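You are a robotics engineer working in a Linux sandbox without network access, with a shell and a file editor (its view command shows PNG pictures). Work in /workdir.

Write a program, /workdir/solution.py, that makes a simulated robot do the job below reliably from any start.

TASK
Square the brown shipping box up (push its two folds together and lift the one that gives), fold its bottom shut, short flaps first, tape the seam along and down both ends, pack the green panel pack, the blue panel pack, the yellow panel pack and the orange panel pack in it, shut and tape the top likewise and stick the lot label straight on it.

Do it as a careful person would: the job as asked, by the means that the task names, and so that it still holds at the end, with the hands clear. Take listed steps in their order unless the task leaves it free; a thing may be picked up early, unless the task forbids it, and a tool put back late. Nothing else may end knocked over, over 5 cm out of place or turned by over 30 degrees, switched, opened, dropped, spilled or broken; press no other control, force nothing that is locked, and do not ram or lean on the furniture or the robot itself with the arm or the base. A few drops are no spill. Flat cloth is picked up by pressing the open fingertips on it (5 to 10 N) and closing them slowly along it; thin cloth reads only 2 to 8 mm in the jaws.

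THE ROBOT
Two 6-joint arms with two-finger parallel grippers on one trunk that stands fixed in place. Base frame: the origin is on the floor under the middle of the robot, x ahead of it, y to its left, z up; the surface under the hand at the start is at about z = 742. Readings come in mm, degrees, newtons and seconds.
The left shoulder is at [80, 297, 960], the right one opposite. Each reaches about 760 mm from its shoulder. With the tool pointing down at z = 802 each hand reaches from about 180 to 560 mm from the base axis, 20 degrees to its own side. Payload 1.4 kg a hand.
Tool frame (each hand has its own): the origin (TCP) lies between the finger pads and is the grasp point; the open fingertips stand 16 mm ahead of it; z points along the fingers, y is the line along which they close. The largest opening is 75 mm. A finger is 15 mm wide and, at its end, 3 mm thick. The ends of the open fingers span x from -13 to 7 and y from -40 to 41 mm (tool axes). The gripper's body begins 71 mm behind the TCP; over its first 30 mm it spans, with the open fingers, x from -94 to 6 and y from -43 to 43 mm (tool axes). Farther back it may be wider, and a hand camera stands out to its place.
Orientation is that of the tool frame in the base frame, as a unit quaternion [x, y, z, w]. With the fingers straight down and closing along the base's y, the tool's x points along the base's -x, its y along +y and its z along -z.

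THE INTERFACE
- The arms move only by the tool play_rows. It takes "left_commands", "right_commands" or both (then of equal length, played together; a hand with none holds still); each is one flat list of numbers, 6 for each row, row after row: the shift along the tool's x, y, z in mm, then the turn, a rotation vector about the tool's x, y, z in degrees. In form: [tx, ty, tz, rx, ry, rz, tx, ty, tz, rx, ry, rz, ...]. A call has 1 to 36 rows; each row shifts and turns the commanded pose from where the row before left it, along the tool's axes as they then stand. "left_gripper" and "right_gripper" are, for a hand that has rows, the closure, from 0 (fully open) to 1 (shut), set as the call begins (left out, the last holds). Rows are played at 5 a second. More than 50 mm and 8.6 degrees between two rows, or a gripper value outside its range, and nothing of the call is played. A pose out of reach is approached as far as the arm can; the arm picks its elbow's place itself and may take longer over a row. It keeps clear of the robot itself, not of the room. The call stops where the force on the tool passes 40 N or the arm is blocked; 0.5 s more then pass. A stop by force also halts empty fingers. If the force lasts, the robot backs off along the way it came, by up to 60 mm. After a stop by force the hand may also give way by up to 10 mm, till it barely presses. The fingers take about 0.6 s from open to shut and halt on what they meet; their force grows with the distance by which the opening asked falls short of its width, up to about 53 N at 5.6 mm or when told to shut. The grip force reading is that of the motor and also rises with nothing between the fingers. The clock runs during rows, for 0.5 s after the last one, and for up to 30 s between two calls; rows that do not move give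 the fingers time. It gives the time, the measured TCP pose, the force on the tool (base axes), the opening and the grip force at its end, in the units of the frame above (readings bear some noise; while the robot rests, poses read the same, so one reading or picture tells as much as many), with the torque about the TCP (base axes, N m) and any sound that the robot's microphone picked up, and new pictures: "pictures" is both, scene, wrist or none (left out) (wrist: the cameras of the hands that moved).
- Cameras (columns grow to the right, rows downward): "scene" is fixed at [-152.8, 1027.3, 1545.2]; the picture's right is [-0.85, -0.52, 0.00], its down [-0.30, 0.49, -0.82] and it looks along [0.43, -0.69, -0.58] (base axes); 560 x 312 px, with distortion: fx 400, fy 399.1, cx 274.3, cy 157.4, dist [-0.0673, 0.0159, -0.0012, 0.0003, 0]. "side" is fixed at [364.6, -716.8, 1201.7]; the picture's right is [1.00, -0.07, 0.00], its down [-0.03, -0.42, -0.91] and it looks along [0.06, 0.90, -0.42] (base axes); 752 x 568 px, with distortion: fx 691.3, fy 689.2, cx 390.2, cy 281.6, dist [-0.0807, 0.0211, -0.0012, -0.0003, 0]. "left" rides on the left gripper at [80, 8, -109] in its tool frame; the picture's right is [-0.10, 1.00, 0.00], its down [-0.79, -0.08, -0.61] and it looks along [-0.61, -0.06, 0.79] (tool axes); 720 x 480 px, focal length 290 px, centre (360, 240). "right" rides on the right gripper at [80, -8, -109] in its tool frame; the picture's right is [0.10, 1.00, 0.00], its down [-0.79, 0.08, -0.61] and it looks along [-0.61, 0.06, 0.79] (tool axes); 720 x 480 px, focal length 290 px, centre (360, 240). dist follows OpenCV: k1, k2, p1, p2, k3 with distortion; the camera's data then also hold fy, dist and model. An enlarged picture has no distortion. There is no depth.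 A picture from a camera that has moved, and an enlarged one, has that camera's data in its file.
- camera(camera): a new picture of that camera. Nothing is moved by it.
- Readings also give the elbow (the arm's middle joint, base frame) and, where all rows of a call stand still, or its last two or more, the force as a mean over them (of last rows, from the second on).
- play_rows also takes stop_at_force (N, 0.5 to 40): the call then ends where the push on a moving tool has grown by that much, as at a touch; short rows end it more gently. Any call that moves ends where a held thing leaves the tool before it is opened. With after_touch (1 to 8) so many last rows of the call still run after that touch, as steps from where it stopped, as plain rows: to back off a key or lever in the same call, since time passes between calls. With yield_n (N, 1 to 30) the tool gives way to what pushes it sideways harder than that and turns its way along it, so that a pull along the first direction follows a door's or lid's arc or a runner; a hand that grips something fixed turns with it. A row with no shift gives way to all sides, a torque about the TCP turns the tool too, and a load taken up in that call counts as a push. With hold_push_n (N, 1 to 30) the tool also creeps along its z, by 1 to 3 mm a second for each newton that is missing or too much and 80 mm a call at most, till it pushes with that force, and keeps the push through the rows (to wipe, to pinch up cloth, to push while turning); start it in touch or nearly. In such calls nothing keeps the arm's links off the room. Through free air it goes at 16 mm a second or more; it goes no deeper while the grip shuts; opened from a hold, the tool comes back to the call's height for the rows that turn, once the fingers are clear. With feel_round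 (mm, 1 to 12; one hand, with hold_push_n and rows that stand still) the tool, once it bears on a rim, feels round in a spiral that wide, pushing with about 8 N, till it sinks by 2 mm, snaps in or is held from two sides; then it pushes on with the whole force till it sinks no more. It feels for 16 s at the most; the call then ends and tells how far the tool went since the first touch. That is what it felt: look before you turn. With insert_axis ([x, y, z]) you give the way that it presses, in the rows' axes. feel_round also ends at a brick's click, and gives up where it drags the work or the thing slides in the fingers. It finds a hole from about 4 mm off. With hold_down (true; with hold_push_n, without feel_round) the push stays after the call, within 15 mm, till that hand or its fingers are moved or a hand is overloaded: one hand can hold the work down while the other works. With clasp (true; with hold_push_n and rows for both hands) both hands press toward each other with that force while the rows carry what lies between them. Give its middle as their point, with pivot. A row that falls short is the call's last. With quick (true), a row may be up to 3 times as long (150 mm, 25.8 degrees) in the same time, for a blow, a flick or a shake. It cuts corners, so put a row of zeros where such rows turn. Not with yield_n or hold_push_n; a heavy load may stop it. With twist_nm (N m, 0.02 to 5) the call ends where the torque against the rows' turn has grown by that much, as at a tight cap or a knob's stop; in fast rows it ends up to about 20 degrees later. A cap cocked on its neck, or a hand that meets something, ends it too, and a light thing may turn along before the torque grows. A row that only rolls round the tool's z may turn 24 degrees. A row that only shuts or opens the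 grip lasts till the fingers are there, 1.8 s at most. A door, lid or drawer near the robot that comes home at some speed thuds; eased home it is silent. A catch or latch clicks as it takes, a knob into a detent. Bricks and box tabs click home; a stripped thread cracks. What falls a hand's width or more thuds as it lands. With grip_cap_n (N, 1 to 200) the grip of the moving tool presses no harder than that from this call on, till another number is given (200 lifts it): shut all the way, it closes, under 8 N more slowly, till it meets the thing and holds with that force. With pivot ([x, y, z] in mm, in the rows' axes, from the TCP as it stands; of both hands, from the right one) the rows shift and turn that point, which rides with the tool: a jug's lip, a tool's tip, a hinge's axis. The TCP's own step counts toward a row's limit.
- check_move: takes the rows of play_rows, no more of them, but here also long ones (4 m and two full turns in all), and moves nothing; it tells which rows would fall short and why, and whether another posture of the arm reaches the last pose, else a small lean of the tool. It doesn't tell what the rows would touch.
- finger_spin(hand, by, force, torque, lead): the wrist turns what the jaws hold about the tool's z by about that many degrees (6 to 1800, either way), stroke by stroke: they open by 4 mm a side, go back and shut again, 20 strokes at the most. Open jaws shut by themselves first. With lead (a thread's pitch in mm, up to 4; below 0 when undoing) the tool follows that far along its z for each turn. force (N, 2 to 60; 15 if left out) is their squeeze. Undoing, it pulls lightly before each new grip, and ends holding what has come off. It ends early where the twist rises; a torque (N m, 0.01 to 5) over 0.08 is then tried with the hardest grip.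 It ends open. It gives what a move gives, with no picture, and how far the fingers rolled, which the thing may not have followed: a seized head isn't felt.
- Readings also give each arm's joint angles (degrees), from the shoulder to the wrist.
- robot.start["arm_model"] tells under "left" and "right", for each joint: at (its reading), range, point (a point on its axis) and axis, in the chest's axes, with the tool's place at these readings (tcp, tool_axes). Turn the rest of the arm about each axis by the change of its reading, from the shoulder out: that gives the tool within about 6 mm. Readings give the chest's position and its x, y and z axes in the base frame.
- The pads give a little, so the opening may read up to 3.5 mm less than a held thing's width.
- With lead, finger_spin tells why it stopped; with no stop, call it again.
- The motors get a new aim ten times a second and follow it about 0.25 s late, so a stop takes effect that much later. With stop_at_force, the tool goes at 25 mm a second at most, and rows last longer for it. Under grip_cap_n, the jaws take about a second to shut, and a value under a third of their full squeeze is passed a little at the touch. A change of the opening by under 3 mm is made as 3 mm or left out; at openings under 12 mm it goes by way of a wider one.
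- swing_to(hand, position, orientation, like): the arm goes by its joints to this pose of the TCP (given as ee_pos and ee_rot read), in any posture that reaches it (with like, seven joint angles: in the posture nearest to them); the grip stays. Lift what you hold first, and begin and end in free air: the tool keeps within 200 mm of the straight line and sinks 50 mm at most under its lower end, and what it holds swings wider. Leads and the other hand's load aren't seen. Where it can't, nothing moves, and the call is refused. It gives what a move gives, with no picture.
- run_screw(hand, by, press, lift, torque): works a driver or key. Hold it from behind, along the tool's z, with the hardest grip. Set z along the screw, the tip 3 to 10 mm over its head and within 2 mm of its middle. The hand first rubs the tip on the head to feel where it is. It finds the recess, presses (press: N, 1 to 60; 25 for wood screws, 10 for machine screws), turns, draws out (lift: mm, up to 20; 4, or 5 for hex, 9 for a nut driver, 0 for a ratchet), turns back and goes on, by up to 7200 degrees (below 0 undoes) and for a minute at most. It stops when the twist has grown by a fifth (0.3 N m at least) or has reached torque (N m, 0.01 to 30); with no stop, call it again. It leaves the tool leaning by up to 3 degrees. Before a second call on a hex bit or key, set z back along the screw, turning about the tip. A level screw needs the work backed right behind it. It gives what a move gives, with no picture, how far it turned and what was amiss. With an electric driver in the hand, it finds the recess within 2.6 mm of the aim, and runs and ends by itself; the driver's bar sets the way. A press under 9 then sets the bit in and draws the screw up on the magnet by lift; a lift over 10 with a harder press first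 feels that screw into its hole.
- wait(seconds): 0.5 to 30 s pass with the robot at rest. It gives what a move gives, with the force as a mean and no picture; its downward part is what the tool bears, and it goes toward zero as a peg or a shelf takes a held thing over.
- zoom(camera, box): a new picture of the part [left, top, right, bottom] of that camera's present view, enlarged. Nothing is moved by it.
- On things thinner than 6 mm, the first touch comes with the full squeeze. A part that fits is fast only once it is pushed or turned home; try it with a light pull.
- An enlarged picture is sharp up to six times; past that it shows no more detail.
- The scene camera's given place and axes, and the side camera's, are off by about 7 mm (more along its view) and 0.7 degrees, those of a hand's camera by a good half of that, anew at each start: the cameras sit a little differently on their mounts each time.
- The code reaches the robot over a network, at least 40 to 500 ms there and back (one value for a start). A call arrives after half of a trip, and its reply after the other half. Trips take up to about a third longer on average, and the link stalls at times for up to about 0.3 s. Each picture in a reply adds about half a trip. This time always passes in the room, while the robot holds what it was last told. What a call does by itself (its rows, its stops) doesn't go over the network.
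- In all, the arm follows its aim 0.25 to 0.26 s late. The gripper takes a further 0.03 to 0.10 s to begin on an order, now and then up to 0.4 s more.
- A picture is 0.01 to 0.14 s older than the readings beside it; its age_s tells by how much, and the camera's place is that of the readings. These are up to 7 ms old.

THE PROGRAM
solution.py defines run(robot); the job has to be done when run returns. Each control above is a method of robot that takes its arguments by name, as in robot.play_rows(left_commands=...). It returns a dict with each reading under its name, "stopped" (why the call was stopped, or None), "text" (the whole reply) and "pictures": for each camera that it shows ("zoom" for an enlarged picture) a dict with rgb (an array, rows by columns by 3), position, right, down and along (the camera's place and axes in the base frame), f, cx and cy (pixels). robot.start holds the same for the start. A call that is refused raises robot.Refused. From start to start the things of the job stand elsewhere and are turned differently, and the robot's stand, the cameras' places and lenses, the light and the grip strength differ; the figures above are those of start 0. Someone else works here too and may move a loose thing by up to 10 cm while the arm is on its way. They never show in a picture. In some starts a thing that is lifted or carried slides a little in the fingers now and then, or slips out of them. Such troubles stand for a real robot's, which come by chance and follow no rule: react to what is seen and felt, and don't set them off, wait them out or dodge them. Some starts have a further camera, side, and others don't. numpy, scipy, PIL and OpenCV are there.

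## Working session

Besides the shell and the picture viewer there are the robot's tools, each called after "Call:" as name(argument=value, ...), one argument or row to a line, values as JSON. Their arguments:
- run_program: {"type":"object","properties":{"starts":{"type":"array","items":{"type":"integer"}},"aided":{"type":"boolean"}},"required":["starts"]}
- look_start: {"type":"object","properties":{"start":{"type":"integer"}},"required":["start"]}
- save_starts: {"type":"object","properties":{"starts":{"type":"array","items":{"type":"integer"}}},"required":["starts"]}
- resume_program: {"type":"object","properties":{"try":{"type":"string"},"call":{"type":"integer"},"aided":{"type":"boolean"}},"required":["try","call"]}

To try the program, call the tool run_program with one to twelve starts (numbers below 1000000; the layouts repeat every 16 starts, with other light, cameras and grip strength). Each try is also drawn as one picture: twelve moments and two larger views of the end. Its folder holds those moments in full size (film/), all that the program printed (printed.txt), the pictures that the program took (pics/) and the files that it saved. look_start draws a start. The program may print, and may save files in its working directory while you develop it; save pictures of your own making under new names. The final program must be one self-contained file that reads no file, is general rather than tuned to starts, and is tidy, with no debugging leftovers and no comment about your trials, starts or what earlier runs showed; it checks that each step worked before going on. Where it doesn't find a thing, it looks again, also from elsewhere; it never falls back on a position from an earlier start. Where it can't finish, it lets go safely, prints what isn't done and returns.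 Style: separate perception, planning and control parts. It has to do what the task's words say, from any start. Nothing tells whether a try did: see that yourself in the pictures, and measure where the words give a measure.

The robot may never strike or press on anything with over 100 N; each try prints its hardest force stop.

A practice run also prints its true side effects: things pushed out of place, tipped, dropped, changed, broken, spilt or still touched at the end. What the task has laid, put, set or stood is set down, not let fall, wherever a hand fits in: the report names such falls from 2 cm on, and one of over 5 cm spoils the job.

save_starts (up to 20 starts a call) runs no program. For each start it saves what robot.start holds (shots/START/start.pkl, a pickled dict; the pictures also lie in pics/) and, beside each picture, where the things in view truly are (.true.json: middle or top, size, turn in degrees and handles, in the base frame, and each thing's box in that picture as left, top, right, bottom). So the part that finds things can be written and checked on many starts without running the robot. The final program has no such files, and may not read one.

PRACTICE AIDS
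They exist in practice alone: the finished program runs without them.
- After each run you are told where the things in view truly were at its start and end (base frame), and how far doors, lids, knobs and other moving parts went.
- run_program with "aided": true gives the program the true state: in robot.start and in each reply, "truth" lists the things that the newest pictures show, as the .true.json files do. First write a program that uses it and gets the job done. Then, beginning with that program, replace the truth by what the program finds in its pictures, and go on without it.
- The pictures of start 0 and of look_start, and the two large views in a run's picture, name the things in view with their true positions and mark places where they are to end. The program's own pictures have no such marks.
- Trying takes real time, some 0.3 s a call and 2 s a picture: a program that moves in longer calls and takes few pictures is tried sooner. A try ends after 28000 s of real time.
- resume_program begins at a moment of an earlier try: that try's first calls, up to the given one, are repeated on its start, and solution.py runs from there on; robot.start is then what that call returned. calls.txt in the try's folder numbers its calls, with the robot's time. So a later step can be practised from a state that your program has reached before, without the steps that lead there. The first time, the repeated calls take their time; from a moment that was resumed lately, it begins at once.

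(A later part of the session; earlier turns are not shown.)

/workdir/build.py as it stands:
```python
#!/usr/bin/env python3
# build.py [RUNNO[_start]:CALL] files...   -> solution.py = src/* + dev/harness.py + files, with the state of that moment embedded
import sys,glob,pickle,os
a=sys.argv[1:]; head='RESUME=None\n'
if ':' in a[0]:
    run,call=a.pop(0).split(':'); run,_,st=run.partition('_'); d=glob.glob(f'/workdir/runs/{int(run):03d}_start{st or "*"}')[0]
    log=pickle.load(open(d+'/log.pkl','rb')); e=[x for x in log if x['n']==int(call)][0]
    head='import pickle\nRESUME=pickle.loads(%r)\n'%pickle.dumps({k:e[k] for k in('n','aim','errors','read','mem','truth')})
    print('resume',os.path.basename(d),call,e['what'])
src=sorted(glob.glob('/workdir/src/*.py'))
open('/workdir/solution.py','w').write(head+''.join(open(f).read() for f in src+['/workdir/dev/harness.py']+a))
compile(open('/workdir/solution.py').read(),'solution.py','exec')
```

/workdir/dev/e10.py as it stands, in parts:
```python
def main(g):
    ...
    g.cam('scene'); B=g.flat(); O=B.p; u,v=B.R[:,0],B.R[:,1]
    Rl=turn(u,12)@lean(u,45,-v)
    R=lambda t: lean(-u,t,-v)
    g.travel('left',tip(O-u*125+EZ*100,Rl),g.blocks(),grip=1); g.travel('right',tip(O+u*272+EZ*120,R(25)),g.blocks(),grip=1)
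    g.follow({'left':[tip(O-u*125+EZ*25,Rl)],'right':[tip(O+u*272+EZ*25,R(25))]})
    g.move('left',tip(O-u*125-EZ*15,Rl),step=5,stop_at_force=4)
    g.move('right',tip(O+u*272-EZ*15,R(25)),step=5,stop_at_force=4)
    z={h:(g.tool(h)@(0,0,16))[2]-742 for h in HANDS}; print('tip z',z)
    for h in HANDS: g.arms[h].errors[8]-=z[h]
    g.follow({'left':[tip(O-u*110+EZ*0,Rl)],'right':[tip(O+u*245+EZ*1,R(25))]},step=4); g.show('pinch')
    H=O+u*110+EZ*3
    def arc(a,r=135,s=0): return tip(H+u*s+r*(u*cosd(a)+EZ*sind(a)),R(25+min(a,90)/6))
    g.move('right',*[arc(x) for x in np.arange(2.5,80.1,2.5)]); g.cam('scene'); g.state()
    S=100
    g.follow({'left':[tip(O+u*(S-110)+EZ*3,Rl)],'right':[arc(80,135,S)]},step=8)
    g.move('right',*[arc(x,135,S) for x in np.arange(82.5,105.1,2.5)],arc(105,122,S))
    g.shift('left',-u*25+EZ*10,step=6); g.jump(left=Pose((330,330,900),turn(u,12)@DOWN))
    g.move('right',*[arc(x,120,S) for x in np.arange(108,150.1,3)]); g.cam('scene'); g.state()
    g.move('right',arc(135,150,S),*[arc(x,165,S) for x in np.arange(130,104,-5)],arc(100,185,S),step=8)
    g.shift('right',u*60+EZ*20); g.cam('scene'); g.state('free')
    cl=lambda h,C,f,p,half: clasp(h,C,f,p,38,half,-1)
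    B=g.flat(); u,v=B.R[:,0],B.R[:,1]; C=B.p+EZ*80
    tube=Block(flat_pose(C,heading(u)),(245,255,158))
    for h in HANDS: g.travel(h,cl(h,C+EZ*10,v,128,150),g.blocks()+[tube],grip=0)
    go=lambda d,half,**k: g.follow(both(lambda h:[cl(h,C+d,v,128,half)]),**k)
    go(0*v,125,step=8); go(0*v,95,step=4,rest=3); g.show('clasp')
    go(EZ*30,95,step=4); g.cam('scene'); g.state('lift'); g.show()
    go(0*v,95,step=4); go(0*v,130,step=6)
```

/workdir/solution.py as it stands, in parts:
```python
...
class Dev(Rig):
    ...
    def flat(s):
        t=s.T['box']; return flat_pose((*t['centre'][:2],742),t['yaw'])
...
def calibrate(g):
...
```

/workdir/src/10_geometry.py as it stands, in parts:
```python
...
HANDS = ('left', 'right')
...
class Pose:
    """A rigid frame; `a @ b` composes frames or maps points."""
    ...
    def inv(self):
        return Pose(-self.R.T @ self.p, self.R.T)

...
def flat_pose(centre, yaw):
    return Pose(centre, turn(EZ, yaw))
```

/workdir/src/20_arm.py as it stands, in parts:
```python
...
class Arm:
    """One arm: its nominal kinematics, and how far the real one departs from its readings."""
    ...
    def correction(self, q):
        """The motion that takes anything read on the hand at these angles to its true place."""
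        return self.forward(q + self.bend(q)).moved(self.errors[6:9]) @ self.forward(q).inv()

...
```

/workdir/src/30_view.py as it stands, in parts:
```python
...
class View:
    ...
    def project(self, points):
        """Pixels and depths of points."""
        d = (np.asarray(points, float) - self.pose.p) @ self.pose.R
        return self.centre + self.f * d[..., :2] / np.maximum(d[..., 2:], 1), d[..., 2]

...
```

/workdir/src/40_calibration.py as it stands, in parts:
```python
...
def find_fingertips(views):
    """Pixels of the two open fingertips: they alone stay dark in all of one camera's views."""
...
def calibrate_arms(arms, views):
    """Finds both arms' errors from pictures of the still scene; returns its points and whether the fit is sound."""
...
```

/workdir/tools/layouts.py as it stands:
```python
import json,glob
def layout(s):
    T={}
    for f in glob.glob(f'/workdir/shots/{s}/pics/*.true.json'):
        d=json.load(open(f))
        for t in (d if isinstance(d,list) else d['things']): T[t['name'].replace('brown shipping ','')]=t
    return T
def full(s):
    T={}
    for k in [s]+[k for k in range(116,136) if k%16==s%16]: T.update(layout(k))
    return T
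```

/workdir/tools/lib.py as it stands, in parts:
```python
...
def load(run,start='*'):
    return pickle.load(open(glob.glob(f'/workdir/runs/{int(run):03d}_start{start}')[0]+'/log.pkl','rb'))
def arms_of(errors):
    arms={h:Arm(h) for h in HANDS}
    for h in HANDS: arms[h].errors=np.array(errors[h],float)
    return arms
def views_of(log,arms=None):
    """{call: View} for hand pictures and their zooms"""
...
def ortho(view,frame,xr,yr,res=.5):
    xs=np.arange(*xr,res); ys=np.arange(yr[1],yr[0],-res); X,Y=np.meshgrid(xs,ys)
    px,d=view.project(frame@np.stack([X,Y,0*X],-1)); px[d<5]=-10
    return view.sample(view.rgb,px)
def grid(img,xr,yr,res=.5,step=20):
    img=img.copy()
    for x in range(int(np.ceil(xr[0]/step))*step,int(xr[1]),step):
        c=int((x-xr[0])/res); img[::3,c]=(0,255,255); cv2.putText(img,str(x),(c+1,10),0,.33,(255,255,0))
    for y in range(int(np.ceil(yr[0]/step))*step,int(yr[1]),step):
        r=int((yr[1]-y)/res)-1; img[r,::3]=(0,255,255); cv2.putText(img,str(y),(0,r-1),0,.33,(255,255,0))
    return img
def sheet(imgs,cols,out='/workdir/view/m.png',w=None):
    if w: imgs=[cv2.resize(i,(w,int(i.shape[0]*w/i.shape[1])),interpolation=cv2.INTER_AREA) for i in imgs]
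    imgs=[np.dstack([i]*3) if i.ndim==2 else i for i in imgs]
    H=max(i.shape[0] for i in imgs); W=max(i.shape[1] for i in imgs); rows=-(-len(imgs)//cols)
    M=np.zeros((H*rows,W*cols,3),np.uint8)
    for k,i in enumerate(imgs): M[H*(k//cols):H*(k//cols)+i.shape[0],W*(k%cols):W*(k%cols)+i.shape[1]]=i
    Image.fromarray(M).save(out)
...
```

Call:
run_program(
  starts=[16,32],
  aided=true,
)

```text
start 16: the program ran to its end; ended at 95 s after 41 calls; force stops 0; side effects: none; picture: runs/023_start16/film.png
truly, at the start (base frame, mm): brown shipping box middle [430.0, 105.0, 744.0], turned -94.0 degrees; green panel pack middle [298.0, 418.0, 760.0], turned -43.0 degrees; brown shipping box inside top [385.0, 108.0, 820.0], turned -94.0 degrees; blue panel pack middle [335.0, 299.0, 760.0], turned 27.0 degrees; yellow panel pack middle [322.0, -218.0, 761.0], turned -16.0 degrees; orange panel pack middle [494.0, -202.0, 760.0], turned 10.0 degrees; lot label middle [397.0, 425.0, 815.0], turned -84.0 degrees; brown shipping box back bottom flap middle [330.0, -38.0, 753.0], turned to 0.0 degrees (shut 90.0, open 0.0); label feeder middle [434.0, 429.0, 777.0], turned -84.0 degrees; brown shipping box right bottom flap middle [331.0, -73.0, 746.0], turned to -0.0 degrees (shut 90.0, open 0.0); brown shipping box back wall middle [418.0, -45.0, 753.0], turned to 178.0 degrees (shut 90.0, open 0.0); brown shipping box front bottom flap middle [341.0, 112.0, 744.0], turned to 0.0 degrees (shut 90.0, open 0.0); brown shipping box right wall middle [415.0, -80.0, 746.0], turned to 2.0 degrees (shut 90.0, open 0.0); brown shipping box left bottom flap middle [348.0, 147.0, 750.0], turned to 0.0 degrees (shut 90.0, open 0.0); brown shipping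 box left wall middle [433.0, 140.0, 750.0], turned to 2.0 degrees (shut 90.0, open 0.0); brown shipping box back top flap middle [507.0, -52.0, 753.0], turned to 0.0 degrees (shut 90.0, open 0.0)
truly, at the end (base frame, mm): brown shipping box middle [401.0, 12.0, 744.0], turned -87.0 degrees; green panel pack middle [298.0, 418.0, 760.0], turned -43.0 degrees; brown shipping box inside top [357.0, 10.0, 820.0], turned -87.0 degrees; blue panel pack middle [335.0, 299.0, 760.0], turned 27.0 degrees; yellow panel pack middle [320.0, -273.0, 760.0], turned 3.0 degrees; orange panel pack middle [491.0, -266.0, 760.0], turned 5.0 degrees; lot label middle [397.0, 425.0, 815.0], turned -84.0 degrees; brown shipping box left wall middle [399.0, 47.0, 750.0], turned to 2.0 degrees (shut 90.0, open 0.0); brown shipping box left bottom flap middle [314.0, 43.0, 750.0], turned to 0.0 degrees (shut 90.0, open 0.0); brown shipping box left top flap middle [484.0, 51.0, 750.0], turned to 0.0 degrees (shut 90.0, open 0.0); brown shipping box front bottom flap middle [312.0, 8.0, 744.0], turned to 0.0 degrees (shut 90.0, open 0.0); brown shipping box front top flap middle [490.0, 17.0, 744.0], turned to 0.0 degrees (shut 90.0, open 0.0); brown shipping box back wall middle [409.0, -138.0, 753.0], turned to 178.0 degrees (shut 90.0, open 0.0); brown shipping box right wall middle [410.0, -173.0, 746.0], turned to 2.0 degrees (shut 90.0, open 0.0); brown shipping box back top flap middle [497.0, -133.0, 753.0], turned to 0.0 degrees (shut 90.0, open 0.0); brown shipping box back bottom flap middle [320.0, -142.0, 753.0], turned to 0.0 degrees (shut 90.0, open 0.0)
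truly, parts that move: brown shipping box back bottom flap turns from 90 (shut) to 0 (open) degrees: 0 at the start, 0 to 0 on the way, 0 at the end; brown shipping box right bottom flap turns from 90 (shut) to 0 (open) degrees: -0 at the start, -0 to -0 on the way, 0 at the end; brown shipping box back wall turns from 90 (shut) to 0 (open) degrees: 178 at the start, 178 to 178 on the way, 178 at the end; brown shipping box front bottom flap turns from 90 (shut) to 0 (open) degrees: 0 at the start, 0 to 0 on the way, 0 at the end; brown shipping box right wall turns from 90 (shut) to 0 (open) degrees: 2 at the start, 2 to 2 on the way, 2 at the end; brown shipping box left bottom flap turns from 90 (shut) to 0 (open) degrees: 0 at the start, 0 to 0 on the way, 0 at the end; brown shipping box left wall turns from 90 (shut) to 0 (open) degrees: 2 at the start, 2 to 2 on the way, 2 at the end; brown shipping box back top flap turns from 90 (shut) to 0 (open) degrees: 0 at the start, 0 to 0 on the way, 0 at the end
cal True 463 9.4
left [0.37, -0.43, 0.27, -4.84, 1.35, -4.26, -17.08, -0.39, 4.35, 4.82, -3.01, -7.16, 0.19, 0.07, -0.06]
right [0.39, -0.3, -0.19, 3.04, 1.71, -2.08, 9.98, 8.21, -2.82, -1.66, -1.6, 0.55, -0.14, 0.13, -0.06]
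  STOP 27 stopped in row 9 (left hand): the force on the tool changed by as much as was asked; the commanded pose now li
  STOP 28 stopped in row 7 (right hand): the force on the tool changed by as much as was asked; the commanded pose now l
tip z {'left': np.float64(2.0300637103242707), 'right': np.float64(9.379366503810274)}
[29] t=63.4 pinch | l [438.8 232.1 754.2] lag[-2.6 -6.  -1.2] F[ 1.2  2.  -0.7] w0.0 | r [ 411.5 -155.1  756.9] lag[1.  9.  0.6] F[-0.8 -2.6 -0.1] w0.0
   [31]  bB0 fB0 lB0 rB-0 bT0 fT0 lT0 rT-0 bw178 lw2 rw2 [430.0, 102.0, 744.0] -94.0 0
   [37]  bB0 fB0 lB0 rB0 bT0 fT0 lT0 rT0 bw178 lw2 rw2 [401.0, 12.0, 744.0] -87.0 0
   [40] free bB0 fB0 lB0 rB0 bT0 fT0 lT0 rT0 bw178 lw2 rw2 [401.0, 12.0, 744.0] -87.0 0
EXC Failure('no free way for the right arm') ['run:765', 'main:808', 'travel:672', 'find_route:556']

start 32: the program ran to its end; ended at 101 s after 41 calls; force stops 0; side effects: none; picture: runs/023_start32/film.png
truly, at the start (base frame, mm): brown shipping box middle [430.0, 105.0, 744.0], turned -94.0 degrees; green panel pack middle [298.0, 418.0, 760.0], turned -43.0 degrees; brown shipping box inside top [385.0, 108.0, 820.0], turned -94.0 degrees; blue panel pack middle [335.0, 299.0, 760.0], turned 27.0 degrees; yellow panel pack middle [322.0, -218.0, 761.0], turned -16.0 degrees; orange panel pack middle [494.0, -202.0, 760.0], turned 10.0 degrees; lot label middle [397.0, 425.0, 815.0], turned -84.0 degrees; brown shipping box left bottom flap middle [348.0, 147.0, 750.0], turned to 0.0 degrees (shut 90.0, open 0.0); brown shipping box back bottom flap middle [330.0, -38.0, 753.0], turned to 0.0 degrees (shut 90.0, open 0.0); brown shipping box front bottom flap middle [341.0, 112.0, 744.0], turned to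 0.0 degrees (shut 90.0, open 0.0); brown shipping box right bottom flap middle [331.0, -73.0, 746.0], turned to -0.0 degrees (shut 90.0, open 0.0); brown shipping box left wall middle [433.0, 140.0, 750.0], turned to 2.0 degrees (shut 90.0, open 0.0); brown shipping box back wall middle [418.0, -44.0, 753.0], turned to 178.0 degrees (shut 90.0, open 0.0); brown shipping box right wall middle [415.0, -80.0, 746.0], turned to 2.0 degrees (shut 90.0, open 0.0); label feeder middle [434.0, 429.0, 777.0], turned -84.0 degrees; brown shipping box left top flap middle [517.0, 133.0, 750.0], turned to 0.0 degrees (shut 90.0, open 0.0)
truly, at the end (base frame, mm): brown shipping box middle [405.0, 12.0, 744.0], turned -88.0 degrees; green panel pack middle [298.0, 418.0, 760.0], turned -43.0 degrees; brown shipping box inside top [360.0, 10.0, 820.0], turned -88.0 degrees; blue panel pack middle [335.0, 299.0, 760.0], turned 27.0 degrees; yellow panel pack middle [321.0, -272.0, 760.0], turned 2.0 degrees; orange panel pack middle [490.0, -267.0, 760.0], turned 5.0 degrees; lot label middle [397.0, 425.0, 815.0], turned -84.0 degrees; brown shipping box left wall middle [403.0, 47.0, 750.0], turned to 2.0 degrees (shut 90.0, open 0.0); brown shipping box left bottom flap middle [318.0, 44.0, 750.0], turned to 0.0 degrees (shut 90.0, open 0.0); brown shipping box left top flap middle [488.0, 50.0, 750.0], turned to 0.0 degrees (shut 90.0, open 0.0); brown shipping box front bottom flap middle [316.0, 8.0, 744.0], turned to 0.1 degrees (shut 90.0, open 0.0); brown shipping box front top flap middle [493.0, 15.0, 744.0], turned to 0.0 degrees (shut 90.0, open 0.0); brown shipping box back wall middle [410.0, -138.0, 753.0], turned to 178.0 degrees (shut 90.0, open 0.0); brown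 shipping box right wall middle [412.0, -173.0, 746.0], turned to 2.0 degrees (shut 90.0, open 0.0); brown shipping box back top flap middle [499.0, -135.0, 753.0], turned to 0.0 degrees (shut 90.0, open 0.0); brown shipping box back bottom flap middle [322.0, -141.0, 753.0], turned to -0.0 degrees (shut 90.0, open 0.0)
truly, parts that move: brown shipping box left bottom flap turns from 90 (shut) to 0 (open) degrees: 0 at the start, 0 to 0 on the way, 0 at the end; brown shipping box back bottom flap turns from 90 (shut) to 0 (open) degrees: 0 at the start, 0 to 0 on the way, -0 at the end; brown shipping box front bottom flap turns from 90 (shut) to 0 (open) degrees: 0 at the start, 0 to 0.1 on the way, 0.1 at the end; brown shipping box right bottom flap turns from 90 (shut) to 0 (open) degrees: -0 at the start, -0 to 0.1 on the way, 0.1 at the end; brown shipping box left wall turns from 90 (shut) to 0 (open) degrees: 2 at the start, 2 to 2 on the way, 2 at the end; brown shipping box back wall turns from 90 (shut) to 0 (open) degrees: 178 at the start, 178 to 178 on the way, 178 at the end; brown shipping box right wall turns from 90 (shut) to 0 (open) degrees: 2 at the start, 2 to 2 on the way, 2 at the end; brown shipping box left top flap turns from 90 (shut) to 0 (open) degrees: 0 at the start, 0 to 0 on the way, 0 at the end
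cal True 386 9.0
left [0.44, -0.26, 0.21, -4.9, 1.36, -4.46, -17.07, 0.51, 4.66, -3.35, -0.1, -0.46, -0.19, -0.17, 0.01]
right [0.46, -0.22, -0.1, 2.93, 1.67, -1.87, 10.4, 7.14, -2.21, -4.5, 1.7, 1.6, 0.01, 0.04, 0.04]
  STOP 27 stopped in row 8 (left hand): the force on the tool changed by as much as was asked; the commanded pose now li
  STOP 28 stopped in row 7 (right hand): the force on the tool changed by as much as was asked; the commanded pose now l
tip z {'left': np.float64(1.3816366231184247), 'right': np.float64(9.736707671574209)}
[29] t=67.4 pinch | l [438.4 234.3 753.1] lag[-2.3 -8.1  0. ] F[0.6 3.5 0.1] w0.0 | r [ 411.4 -154.1  757.1] lag[1.1 7.9 0.4] F[-0.4 -2.1  0.6] w0.0
   [31]  bB0 fB0 lB0 rB-0 bT0 fT0 lT0 rT-0 bw178 lw2 rw2 [429.0, 107.0, 744.0] -94.0 0
   [37]  bB-0 fB0 lB0 rB0 bT0 fT0 lT0 rT0 bw178 lw2 rw2 [405.0, 12.0, 744.0] -88.0 0
   [40] free bB-0 fB0 lB0 rB0 bT0 fT0 lT0 rT0 bw178 lw2 rw2 [405.0, 12.0, 744.0] -88.0 0
EXC Failure('no free way for the right arm') ['run:765', 'main:808', 'travel:672', 'find_route:556']
```

```bash
cd /workdir
python3 - <<'E'
import sys; sys.path.insert(0,'tools')
from layouts import *
import numpy as np
for s in range(16):
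    T=full(s); b=T['box']; u=np.array([np.cos(np.radians(b['yaw'])),np.sin(np.radians(b['yaw']))]); c=np.array(b['centre'][:2])+75*u
    o=f"{s:2d} flat({c[0]:.0f},{c[1]:.0f}) {b['yaw']:.0f} |"
    for k,t in T.items():
        if not k.startswith('box') and 'centre' in t and 'lot label' not in k: o+=f" {k.split()[0][:3]}({t['centre'][0]:.0f},{t['centre'][1]:.0f},{t['yaw']:.0f})"
    print(o)
E
```

```text
 0 flat(425,30) -94 | gre(298,418,-43) blu(335,299,27) yel(322,-218,-16) ora(494,-202,10) lab(434,429,-84)
 1 flat(442,-1) -109 | gre(342,334,-118) blu(492,295,-14) yel(259,-202,96) ora(400,-230,170) lab(545,411,-90)
 2 flat(382,-17) -103 | gre(497,432,100) blu(545,254,-108) yel(317,-274,-14) ora(473,-274,-161) lab(428,312,-93)
 3 flat(361,-134) -76 | gre(283,133,-1) blu(208,236,-90) yel(233,-403,-106) ora(482,-419,-102) lab(433,251,-85)
 4 flat(429,-135) -100 | gre(276,236,158) blu(307,132,107) yel(411,-356,-177) ora(556,-378,-34) lab(471,294,-97)
 5 flat(485,-47) -90 | gre(349,305,62) blu(552,241,-32) yel(434,-283,116) ora(535,-287,172) lab(493,371,-66)
 6 flat(351,-138) -85 | gre(477,362,-120) blu(372,193,-23) yel(390,-347,9) ora(517,-330,-128) lab(602,263,-66)
 7 flat(373,-165) -82 | gre(317,171,103) blu(550,85,-9) yel(388,-400,53) ora(596,-414,-40) red(430,-578,-22) lab(529,224,-74)
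 8 flat(425,-120) -99 | gre(256,231,21) blu(530,169,-93) yel(273,-317,0) ora(404,-339,6) lab(492,315,-57)
 9 flat(391,38) -80 | gre(378,298,1) blu(230,365,-111) yel(317,-218,102) ora(486,-202,139) lab(398,425,-122) red(466,-357,1)
10 flat(498,16) -81 | gre(336,258,88) blu(649,292,0) yel(384,-229,-80) ora(565,-235,22) lab(565,422,-48)
11 flat(476,-16) -82 | gre(588,227,160) blu(382,225,-95) yel(414,-270,-153) ora(543,-287,8)
12 flat(535,-41) -84 | gre(349,292,102) blu(572,258,172) yel(340,-277,-80) ora(516,-301,-119) lab(533,380,-100)
13 flat(318,-72) -82 | gre(425,203,-175) blu(295,290,-140) yel(317,-313,-169) ora(472,-334,-2) lab(436,340,-69)
14 flat(441,-98) -88 | gre(441,373,-5) blu(459,195,31) yel(414,-341,-29) ora(530,-349,-29) red(486,-504,-17) lab(582,328,-84)
15 flat(465,-69) -103 | gre(311,184,-165) blu(280,266,12) yel(301,-319,-15) ora(608,-293,13)
```

```bash
cd /workdir && sed -i "s/for h in HANDS: g.arms\[h\].errors\[8\]-=z\[h\]/for h in HANDS: g.arms[h].errors[8]-=np.clip(z[h],-4,3)/; s/Pose((330,330,900),turn(u,12)@DOWN)/Pose((330,330,920),turn(u,12)@DOWN)/" dev/e10.py && ./build.py dev/e10.py; tools/dry.py 130 | cut -c1-150;  tools/dry.py 125 | cut -c1-150
```

```text
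cal True 0 0.0
left [0.0, 0.0, 0.0, 0.0, 0.0, 0.0, 0.0, 0.0, 0.0, 0.0, 0.0, 0.0, 0.0, 0.0, 0.0]
right [0.0, 0.0, 0.0, 0.0, 0.0, 0.0, 0.0, 0.0, 0.0, 0.0, 0.0, 0.0, 0.0, 0.0, 0.0]
tip z {'left': np.float64(-15.000030079868111), 'right': np.float64(-15.000045480002314)}
[29] t=55.6 pinch | l [424.  174.7 753.1] lag[-0.  0.  0.] F[-0.4 -0.4  0.7] w0.0 | r [ 342.4 -189.3  757.5] lag[ 0. -0.  0.] F[ 0.7 -0.6 -0.1] w0.0
   [31]  bB0 fB0 lB0 rB-0 bT0 fT0 bw178 lw2 [399.0, 56.0, 744.0] -103.0 0
   [37]  bB0 fB0 lB0 rB-0 bT0 fT0 bw178 lw2 [399.0, 56.0, 744.0] -103.0 0
   [40] free bB0 fB0 lB0 rB-0 bT0 fT0 bw178 lw2 [399.0, 56.0, 744.0] -103.0 0
EXC Failure('no free way for the left arm') ['run:765', 'main:808', 'travel:672', 'find_route:556']
dry time 83
cal True 0 0.0
left [0.0, 0.0, 0.0, 0.0, 0.0, 0.0, 0.0, 0.0, 0.0, 0.0, 0.0, 0.0, 0.0, 0.0, 0.0]
right [0.0, 0.0, 0.0, 0.0, 0.0, 0.0, 0.0, 0.0, 0.0, 0.0, 0.0, 0.0, 0.0, 0.0, 0.0]
tip z {'left': np.float64(-15.000058133481843), 'right': np.float64(-15.000020380050728)}
[29] t=55.6 pinch | l [288.8 121.8 753.1] lag[ 0. -0.  0.] F[-0.1 -0.8  0.1] w0.0 | r [ 343.  -247.3  757.5] lag[ 0. -0. -0.] F[-0.4  0.1 -0.9] w0.0
   [31]  bB0 fB0 rB-0 bT0 fT0 rT-0 bw178 lw2 rw2 [308.0, 2.0, 744.0] -82.0 0
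   [37]  bB0 fB0 rB-0 bT0 fT0 rT-0 bw178 lw2 rw2 [308.0, 2.0, 744.0] -82.0 0
   [40] free bB0 fB0 rB-0 bT0 fT0 rT-0 bw178 lw2 rw2 [308.0, 2.0, 744.0] -82.0 0
  UNREACH left 35 36 [280.7 165.2 833.6] [  -5.7   49.7  176.4 -100.4   39.6   92.2] -12.4
  UNREACH left 3 4 [284.3 140.3 823.9] [   3.9   58.9  174.3 -113.1   47.7   99.9] -25.1
  UNREACH left 5 11 [287.5 118.  824.2] [  12.1   59.   173.1 -115.2   54.8  105. ] -27.2
[44] t=100.6 clasp | l [288.  111.  825.6] lag[-0.  0.  0.] F[-0.1 -0.8  0.1] w75.0 | r [ 318.8 -108.3  825.6] lag[-0.  0. -0.] F[-0.4  0.1 -0.9] w75.
  UNREACH left 0 8 [288.5 110.5 828. ] [  14.6   56.8  173.1 -113.7   57.1  106.4] -25.7
   [46] lift bB0 fB0 rB-0 bT0 fT0 rT-0 bw178 lw2 rw2 [308.0, 2.0, 744.0] -82.0 0
[46] t=102.9  | l [288.  111.  855.6] lag[-0.  0.  0.] F[-0.1 -0.8  0.1] w75.0 | r [ 318.8 -108.3  855.6] lag[-0.  0. -0.] F[-0.4  0.1 -0.9] w75.0
  UNREACH left 7 8 [288.5 110.5 824.3] [  14.6   58.6  172.5 -115.    57.1  106.4] -27.0
  UNREACH left 0 6 [287.7 116.3 824.2] [  12.6   58.9  173.  -115.2   55.3  105.3] -27.2
dry time 107
```

```bash
cd /workdir && sed -i "s/cl(h,C+EZ\*10,v,128,150)/cl(h,C+EZ*20,v,140,140)/; s/cl(h,C+d,v,128,half)/cl(h,C+d,v,140,half)/" dev/e10.py && ./build.py dev/e10.py; tools/dry.py 121 | cut -c1-150 | tail -12
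```

```text
cal True 0 0.0
left [0.0, 0.0, 0.0, 0.0, 0.0, 0.0, 0.0, 0.0, 0.0, 0.0, 0.0, 0.0, 0.0, 0.0, 0.0]
right [0.0, 0.0, 0.0, 0.0, 0.0, 0.0, 0.0, 0.0, 0.0, 0.0, 0.0, 0.0, 0.0, 0.0, 0.0]
tip z {'left': np.float64(-15.000040373898173), 'right': np.float64(-14.999758571443977)}
[29] t=55.8 pinch | l [354.6 231.1 753.1] lag[ 0.  0. -0.] F[-0.5 -0.7  0. ] w0.0 | r [ 421.7 -135.9  757.5] lag[-0. -0.  0.] F[-0.7 -0.4 -0.3] w0.0
   [31]  bB0 fB0 lB0 rB-0 fT0 lT0 lw2 [378.0, 112.0, 744.0] -80.0 0
   [37]  bB0 fB0 lB0 rB-0 fT0 lT0 lw2 [378.0, 112.0, 744.0] -80.0 0
   [40] free bB0 fB0 lB0 rB-0 fT0 lT0 lw2 [378.0, 112.0, 744.0] -80.0 0
[44] t=95.0 clasp | l [355.  220.3 826.5] lag[-0. -0. -0.] F[-0.5 -0.7  0. ] w75.0 | r [393.5   2.3 826.5] lag[-0.  0.  0.] F[-0.7 -0.4 -0.3] w75.0
   [46] lift bB0 fB0 lB0 rB-0 fT0 lT0 lw2 [378.0, 112.0, 744.0] -80.0 0
[46] t=97.3  | l [355.  220.3 856.5] lag[-0. -0. -0.] F[-0.5 -0.7  0. ] w75.0 | r [393.5   2.3 856.5] lag[-0. -0.  0.] F[-0.7 -0.4 -0.3] w75.0
dry time 101
```

Call:
run_program(
  starts=[9],
  aided=true,
)

```text
start 9: the program ran to its end; ended at 114 s after 48 calls; force stops 0; side effects: none; picture: runs/024_start9/film.png
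truly, at the start (base frame, mm): brown shipping box middle [378.0, 112.0, 744.0], turned -80.0 degrees; green panel pack middle [378.0, 298.0, 760.0], turned 1.0 degrees; brown shipping box inside top [334.0, 104.0, 820.0], turned -80.0 degrees; blue panel pack middle [230.0, 365.0, 760.0], turned -111.0 degrees; yellow panel pack middle [317.0, -218.0, 761.0], turned 102.0 degrees; orange panel pack middle [486.0, -202.0, 761.0], turned 139.0 degrees; lot label middle [366.0, 445.0, 815.0], turned -122.0 degrees; brown shipping box back bottom flap middle [318.0, -51.0, 753.0], turned to 0.0 degrees (shut 90.0, open 0.0); label feeder middle [398.0, 425.0, 777.0], turned -122.0 degrees; brown shipping box back wall middle [405.0, -35.0, 753.0], turned to 178.0 degrees (shut 90.0, open 0.0); brown shipping box front bottom flap middle [290.0, 96.0, 744.0], turned to 0.0 degrees (shut 90.0, open 0.0); brown shipping box left bottom flap middle [288.0, 131.0, 750.0], turned to 0.0 degrees (shut 90.0, open 0.0); brown shipping box left wall middle [371.0, 147.0, 750.0], turned to 2.0 degrees (shut 90.0, open 0.0); brown shipping box back top flap middle [492.0, -19.0, 753.0], turned to 0.0 degrees (shut 90.0, open 0.0); brown shipping box left top flap middle [455.0, 162.0, 750.0], turned to 0.0 degrees (shut 90.0, open 0.0); brown shipping box front top flap middle [465.0, 128.0, 744.0], turned to 0.0 degrees (shut 90.0, open 0.0)
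truly, at the end (base frame, mm): brown shipping box middle [380.0, 102.0, 744.0], turned -80.0 degrees; green panel pack middle [378.0, 298.0, 760.0], turned 1.0 degrees; brown shipping box inside top [336.0, 94.0, 820.0], turned -80.0 degrees; blue panel pack middle [230.0, 365.0, 760.0], turned -111.0 degrees; yellow panel pack middle [317.0, -218.0, 761.0], turned 102.0 degrees; orange panel pack middle [486.0, -202.0, 761.0], turned 139.0 degrees; lot label middle [366.0, 445.0, 815.0], turned -122.0 degrees; brown shipping box back wall middle [407.0, -46.0, 753.0], turned to 178.0 degrees (shut 90.0, open 0.0); brown shipping box back top flap middle [494.0, -30.0, 753.0], turned to 0.0 degrees (shut 90.0, open 0.0); brown shipping box back bottom flap middle [319.0, -62.0, 753.0], turned to 0.0 degrees (shut 90.0, open 0.0); brown shipping box left wall middle [373.0, 136.0, 750.0], turned to 2.0 degrees (shut 90.0, open 0.0); brown shipping box left bottom flap middle [290.0, 121.0, 750.0], turned to 0.0 degrees (shut 90.0, open 0.0); brown shipping box left top flap middle [457.0, 152.0, 750.0], turned to 0.0 degrees (shut 90.0, open 0.0); brown shipping box front bottom flap middle [292.0, 86.0, 744.0], turned to 0.0 degrees (shut 90.0, open 0.0); brown shipping box front top flap middle [467.0, 118.0, 744.0], turned to 0.0 degrees (shut 90.0, open 0.0); label feeder middle [398.0, 425.0, 777.0], turned -122.0 degrees
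truly, parts that move: brown shipping box back bottom flap turns from 90 (shut) to 0 (open) degrees: 0 at the start, 0 to 0 on the way, 0 at the end; brown shipping box back wall turns from 90 (shut) to 0 (open) degrees: 178 at the start, 178 to 178 on the way, 178 at the end; brown shipping box front bottom flap turns from 90 (shut) to 0 (open) degrees: 0 at the start, 0 to 0 on the way, 0 at the end; brown shipping box left bottom flap turns from 90 (shut) to 0 (open) degrees: 0 at the start, 0 to 0 on the way, 0 at the end; brown shipping box left wall turns from 90 (shut) to 0 (open) degrees: 2 at the start, 2 to 2 on the way, 2 at the end; brown shipping box back top flap turns from 90 (shut) to 0 (open) degrees: 0 at the start, 0 to 0 on the way, 0 at the end; brown shipping box left top flap turns from 90 (shut) to 0 (open) degrees: 0 at the start, 0 to 0 on the way, 0 at the end; brown shipping box front top flap turns from 90 (shut) to 0 (open) degrees: 0 at the start, 0 to 0 on the way, 0 at the end
cal True 470 13.4
left [0.32, -0.26, 0.31, -0.65, 0.62, -3.78, -1.96, 0.15, 2.41, 0.14, -1.71, -0.75, -0.2, -0.49, 0.11]
right [0.19, -0.19, -0.39, 4.35, -0.53, -0.47, 15.95, 0.82, -2.68, -5.05, 1.06, -0.64, -0.31, -0.23, -0.05]
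  STOP 27 stopped in row 4 (left hand): the force on the tool changed by as much as was asked; the commanded pose now li
  STOP 28 stopped in row 4 (right hand): the force on the tool changed by as much as was asked; the commanded pose now l
tip z {'left': np.float64(17.90164190074222), 'right': np.float64(20.48269886801927)}
[29] t=66.5 pinch | l [357.  232.2 763.1] lag[ -2.4  -1.1 -10.1] F[-1.2  1.9  6.5] w0.0 | r [ 427.8 -139.8  763.4] lag[-6.1  3.9 -5.9] F[-0.7 -1.3  2.8] w0.0
   [31]  bB0 fB0 lB0 rB-0 bT0 fT0 lT0 rT-0 bw178 lw2 rw2 [378.0, 113.0, 744.0] -80.0 0
   [37]  bB0 fB0 lB0 rB-0 bT0 fT0 lT0 rT-0 bw178 lw2 rw2 [380.0, 102.0, 744.0] -80.0 0
   [40] free bB0 fB0 lB0 rB-0 bT0 fT0 lT0 rT-0 bw178 lw2 rw2 [380.0, 102.0, 744.0] -80.0 0
[44] t=107.5 clasp | l [357.  209.4 827.9] lag[ 0.   0.9 -1.3] F[0.1 0.8 0.5] w75.0 | r [397.5  -8.7 826.6] lag[-2.   1.  -0.1] F[-0.6 -0.5  0.5] w74.8
   [46] lift bB0 fB0 lB0 rB-0 bT0 fT0 lT0 rT-0 bw178 lw2 rw2 [380.0, 102.0, 744.0] -80.0 0
[46] t=109.7  | l [357.  208.8 857.1] lag[ 0.1  1.6 -0.6] F[ 2.   0.2 -1.5] w75.0 | r [400.6  -8.7 855.1] lag[-5.2  1.1  1.5] F[ 0.2  0.  -1.2] w74.8
```

```bash
cd /workdir && cat > /tmp/c1.py <<'E'
exec(open('/workdir/tools/lib.py').read())
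ims=[]
for run,st in((24,9),(23,16)):
    log=load(run,st); arms={h:Arm(h) for h in HANDS}
    V=[v for (n,c),v in views_of(log,arms).items() if n>0 and c in HANDS][:20]
    pts,ok=calibrate_arms(arms,V)
    print(ok,len(pts)); h,e=np.histogram(pts[:,2],np.arange(720,830,3)); print(dict(zip(e.astype(int).tolist(),h.tolist())))
    tips={h:find_fingertips([v for v in V if v.arm.hand==h]) for h in HANDS}; print(tips)
    if st==9:
        for v in V:
            im=v.rgb.copy(); px,d=v.project(pts)
            for p,z in zip(px[d>50],pts[d>50,2]): cv2.circle(im,(int(p[0]),int(p[1])),2,(255,0,0) if z<775 else (0,0,255),-1)
            ims.append(im)
sheet(ims,5,w=384)
E
python3 /tmp/c1.py
```

```text
True 471
{720: 1, 723: 0, 726: 0, 729: 0, 732: 0, 735: 2, 738: 7, 741: 2, 744: 4, 747: 7, 750: 24, 753: 35, 756: 11, 759: 9, 762: 0, 765: 1, 768: 5, 771: 5, 774: 4, 777: 9, 780: 18, 783: 1, 786: 4, 789: 3, 792: 1, 795: 1, 798: 3, 801: 0, 804: 1, 807: 0, 810: 1, 813: 4, 816: 7, 819: 4, 822: 3, 825: 7}
{'left': array([[282.1, 209.2],
       [437.3, 195.2]]), 'right': array([[276.4, 186.2],
       [436.8, 200. ]])}
True 464
{720: 0, 723: 0, 726: 0, 729: 0, 732: 0, 735: 1, 738: 4, 741: 2, 744: 6, 747: 13, 750: 30, 753: 16, 756: 10, 759: 2, 762: 3, 765: 2, 768: 2, 771: 9, 774: 8, 777: 20, 780: 6, 783: 4, 786: 3, 789: 0, 792: 2, 795: 2, 798: 3, 801: 0, 804: 3, 807: 4, 810: 2, 813: 6, 816: 13, 819: 5, 822: 6, 825: 12}
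{'left': array([[291.1, 211.5],
       [438.6, 199.5]]), 'right': array([[283.2, 195.8],
       [440.8, 209.5]])}
```

View /workdir/view/m.png

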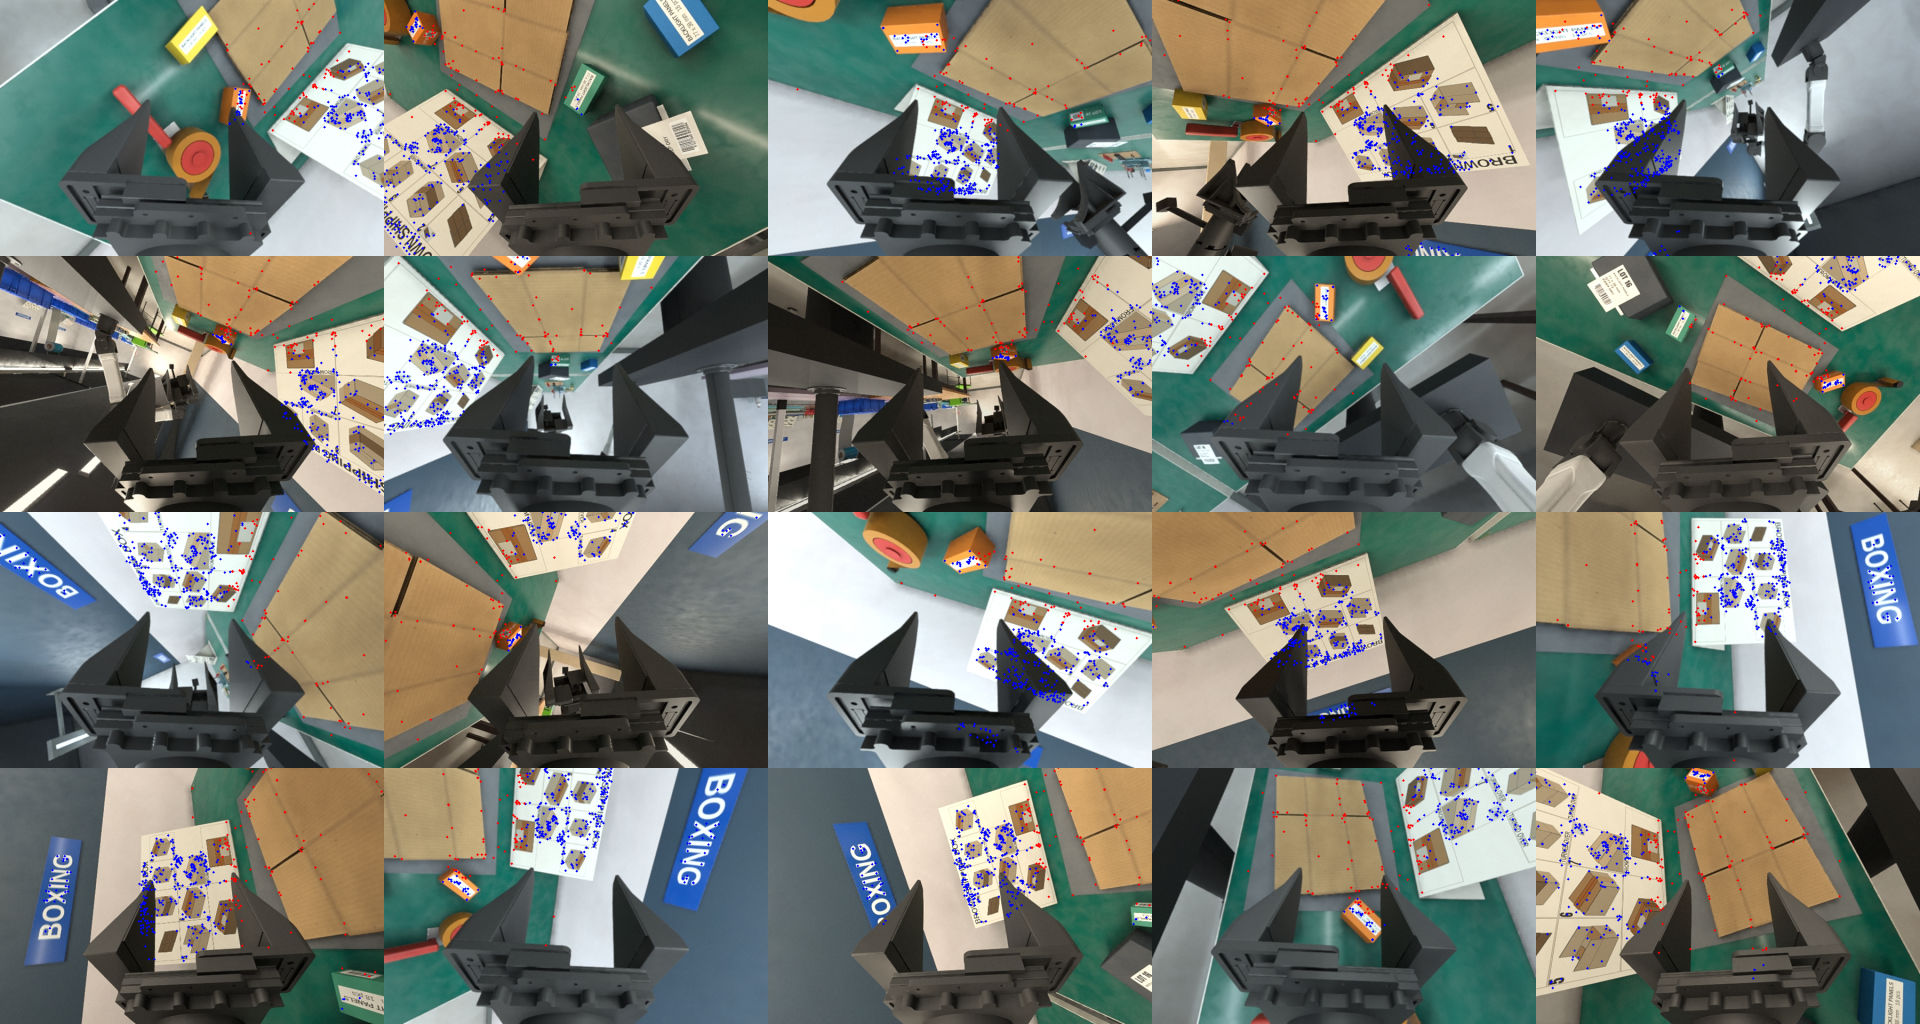

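```bash
cd /workdir && cat > /tmp/c2.py <<'E'
exec(open('/workdir/tools/lib.py').read())
ims=[]
for run,st in((24,9),(23,16)):
    log=load(run,st); errs=[e for e in log if e['n']==24][0]['errors']; arms=arms_of(errs)
    V=[v for (n,c),v in views_of(log,arms).items() if n>0 and c in HANDS][:20]
    t=log[0]['truth']['box']; F=flat_pose((*t['centre'][:2],752),t['yaw'])
    for v in V:
        if v.q[0]<-10 and v.q[5]>60 or abs(v.q[0]-33)<3: ims.append(grid(ortho(v,F,(-160,320),(-160,160),1),(-160,320),(-160,160),1,step=50))
    for e in log:
        if 24<=e['n']<=29 and 'left_ee_pos' in e:
            o=str(e['n'])
            for h in HANDS:
                q=np.array(e[h+'_joint angles'])[[0,1,3,4,5,6]]
                T=arms[h].correction(q)@Pose(e[h+'_ee_pos'],Rotation.from_quat(e[h+'_ee_rot']).as_matrix())
                o+=f" | {F.inv()@(T@(0,0,16))+(0,0,10)} {np.array(e[h+'_force'])}"
            print(o)
sheet(ims,4)
print([e['stopped'] for e in log if e.get('stopped')])
E
python3 /tmp/c2.py
```

```text
24 | [-124.8    1.3  100.7] [ 1.8  0.1 -0.6] | [311.5 -15.2 204.4] [-0.2 -0.5 -0.6]
25 | [-124.6    1.2  100.7] [ 0.4 -0.1 -0.3] | [271.6  -1.6 120.9] [-0.2  0.1 -0.1]
26 | [-124.3    0.3   26.9] [-2.2 -1.2  2.5] | [271.3   3.3  28.3] [-1.4  0.4  0.6]
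27 | [-123.2   -0.7   17.8] [-0.5  0.6  0. ] | [271.6   3.4  28.8] [-0.2 -0.5  0.2]
28 | [-123.1   -0.7   17.9] [-0.2  0.5  0.8] | [271.    4.4  20.5] [-0.3 -0.2 -0.3]
29 | [-110.4    2.7   13.4] [-1.2  1.9  6.5] | [249.8   5.5   9.9] [-0.7 -1.3  2.8]
24 | [-124.5    0.2  102.5] [-4.  -1.4 -1. ] | [297.4   0.6 196.5] [ 0.   0.8 -0.4]
25 | [-124.9    0.7  102.8] [-0.3  0.  -0.1] | [271.9  -1.8 118.7] [1.2 0.  0.3]
26 | [-124.6    0.2   29.7] [ 0.4 -0.1  0.3] | [270.5   2.5  28.9] [ 0.6  0.5 -0.1]
27 | [-125.    0.    2.] [0.2 0.  0. ] | [270.9   2.8  29.3] [-0.1 -0.7  0.7]
28 | [-124.9   -0.1    2. ] [ 0.5  0.5 -0.1] | [271.4   2.    9.4] [-0.4  0.1 -0.4]
29 | [-116.1    2.5    3.2] [ 1.2  2.  -0.7] | [254.3  -0.3   9.7] [-0.8 -2.6 -0.1]
["stopped in row 9 (left hand): the force on the tool changed by as much as was asked; the commanded pose now lies on the row's line, as far along as the tool got", "stopped in row 7 (right hand): the force on the tool changed by as much as was asked; the commanded pose now lies on the row's line, as far along as the tool got"]
```

View /workdir/view/m.png

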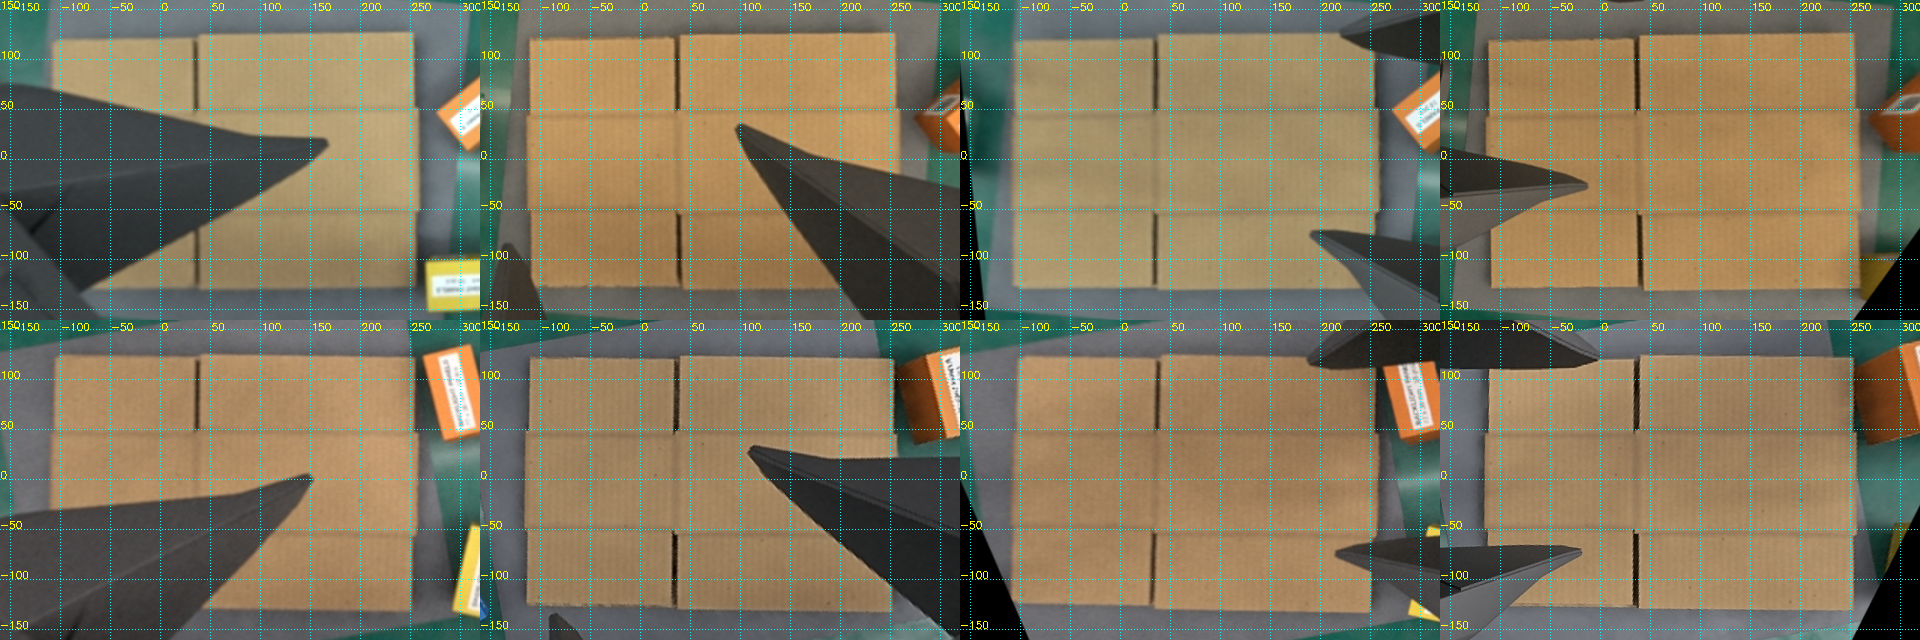

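```bash
cd /workdir && for d in runs/00*; do echo $d $(ls $d/pics/*.png | wc -l) $(ls $d/pics | grep -c zoom); done; python3 - <<'E'
import sys; sys.path.insert(0,'tools')
from layouts import *
for s in (7,9,14):
    for k,t in full(s).items():
        if 'red' in k: print(t)
E
ls runs/009*/pics/*.png | head -40
```

```text
runs/002_start0 13 18
runs/003_start0 7 0
runs/004_start0 12 6
runs/005_start0 25 8
runs/006_start0 11 0
runs/007_start0 89 0
runs/007_start5 89 0
runs/009_start0 15 0
{'name': 'red tape gun', 'centre': [430.0, -578.0, 769.0], 'size': [307.0, 125.0, 58.0], 'yaw': -22.0, 'tilt': 0, 'foot_top_z': [740.0, 798.0], 'handles': [[337.0, -558.0, 769.0]]}
{'name': 'red tape gun', 'centre': [466.0, -357.0, 769.0], 'size': [307.0, 125.0, 58.0], 'yaw': 1.0, 'tilt': 0, 'foot_top_z': [740.0, 798.0], 'handles': [[373.0, -376.0, 769.0]], 'box': [0, 256, 72, 358]}
{'name': 'red tape gun', 'centre': [486.0, -504.0, 769.0], 'size': [307.0, 125.0, 58.0], 'yaw': -17.0, 'tilt': 0, 'foot_top_z': [740.0, 798.0], 'handles': [[392.0, -494.0, 769.0]], 'box': [0, 275, 35, 336]}
runs/009_start0/pics/000_left.png
runs/009_start0/pics/000_right.png
runs/009_start0/pics/000_scene.png
runs/009_start0/pics/000_side.png
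runs/009_start0/pics/007_side.png
runs/009_start0/pics/010_side.png
runs/009_start0/pics/012_side.png
runs/009_start0/pics/015_side.png
runs/009_start0/pics/017_side.png
runs/009_start0/pics/019_side.png
runs/009_start0/pics/022_side.png
runs/009_start0/pics/024_side.png
runs/009_start0/pics/026_side.png
runs/009_start0/pics/029_side.png
runs/009_start0/pics/032_side.png
```

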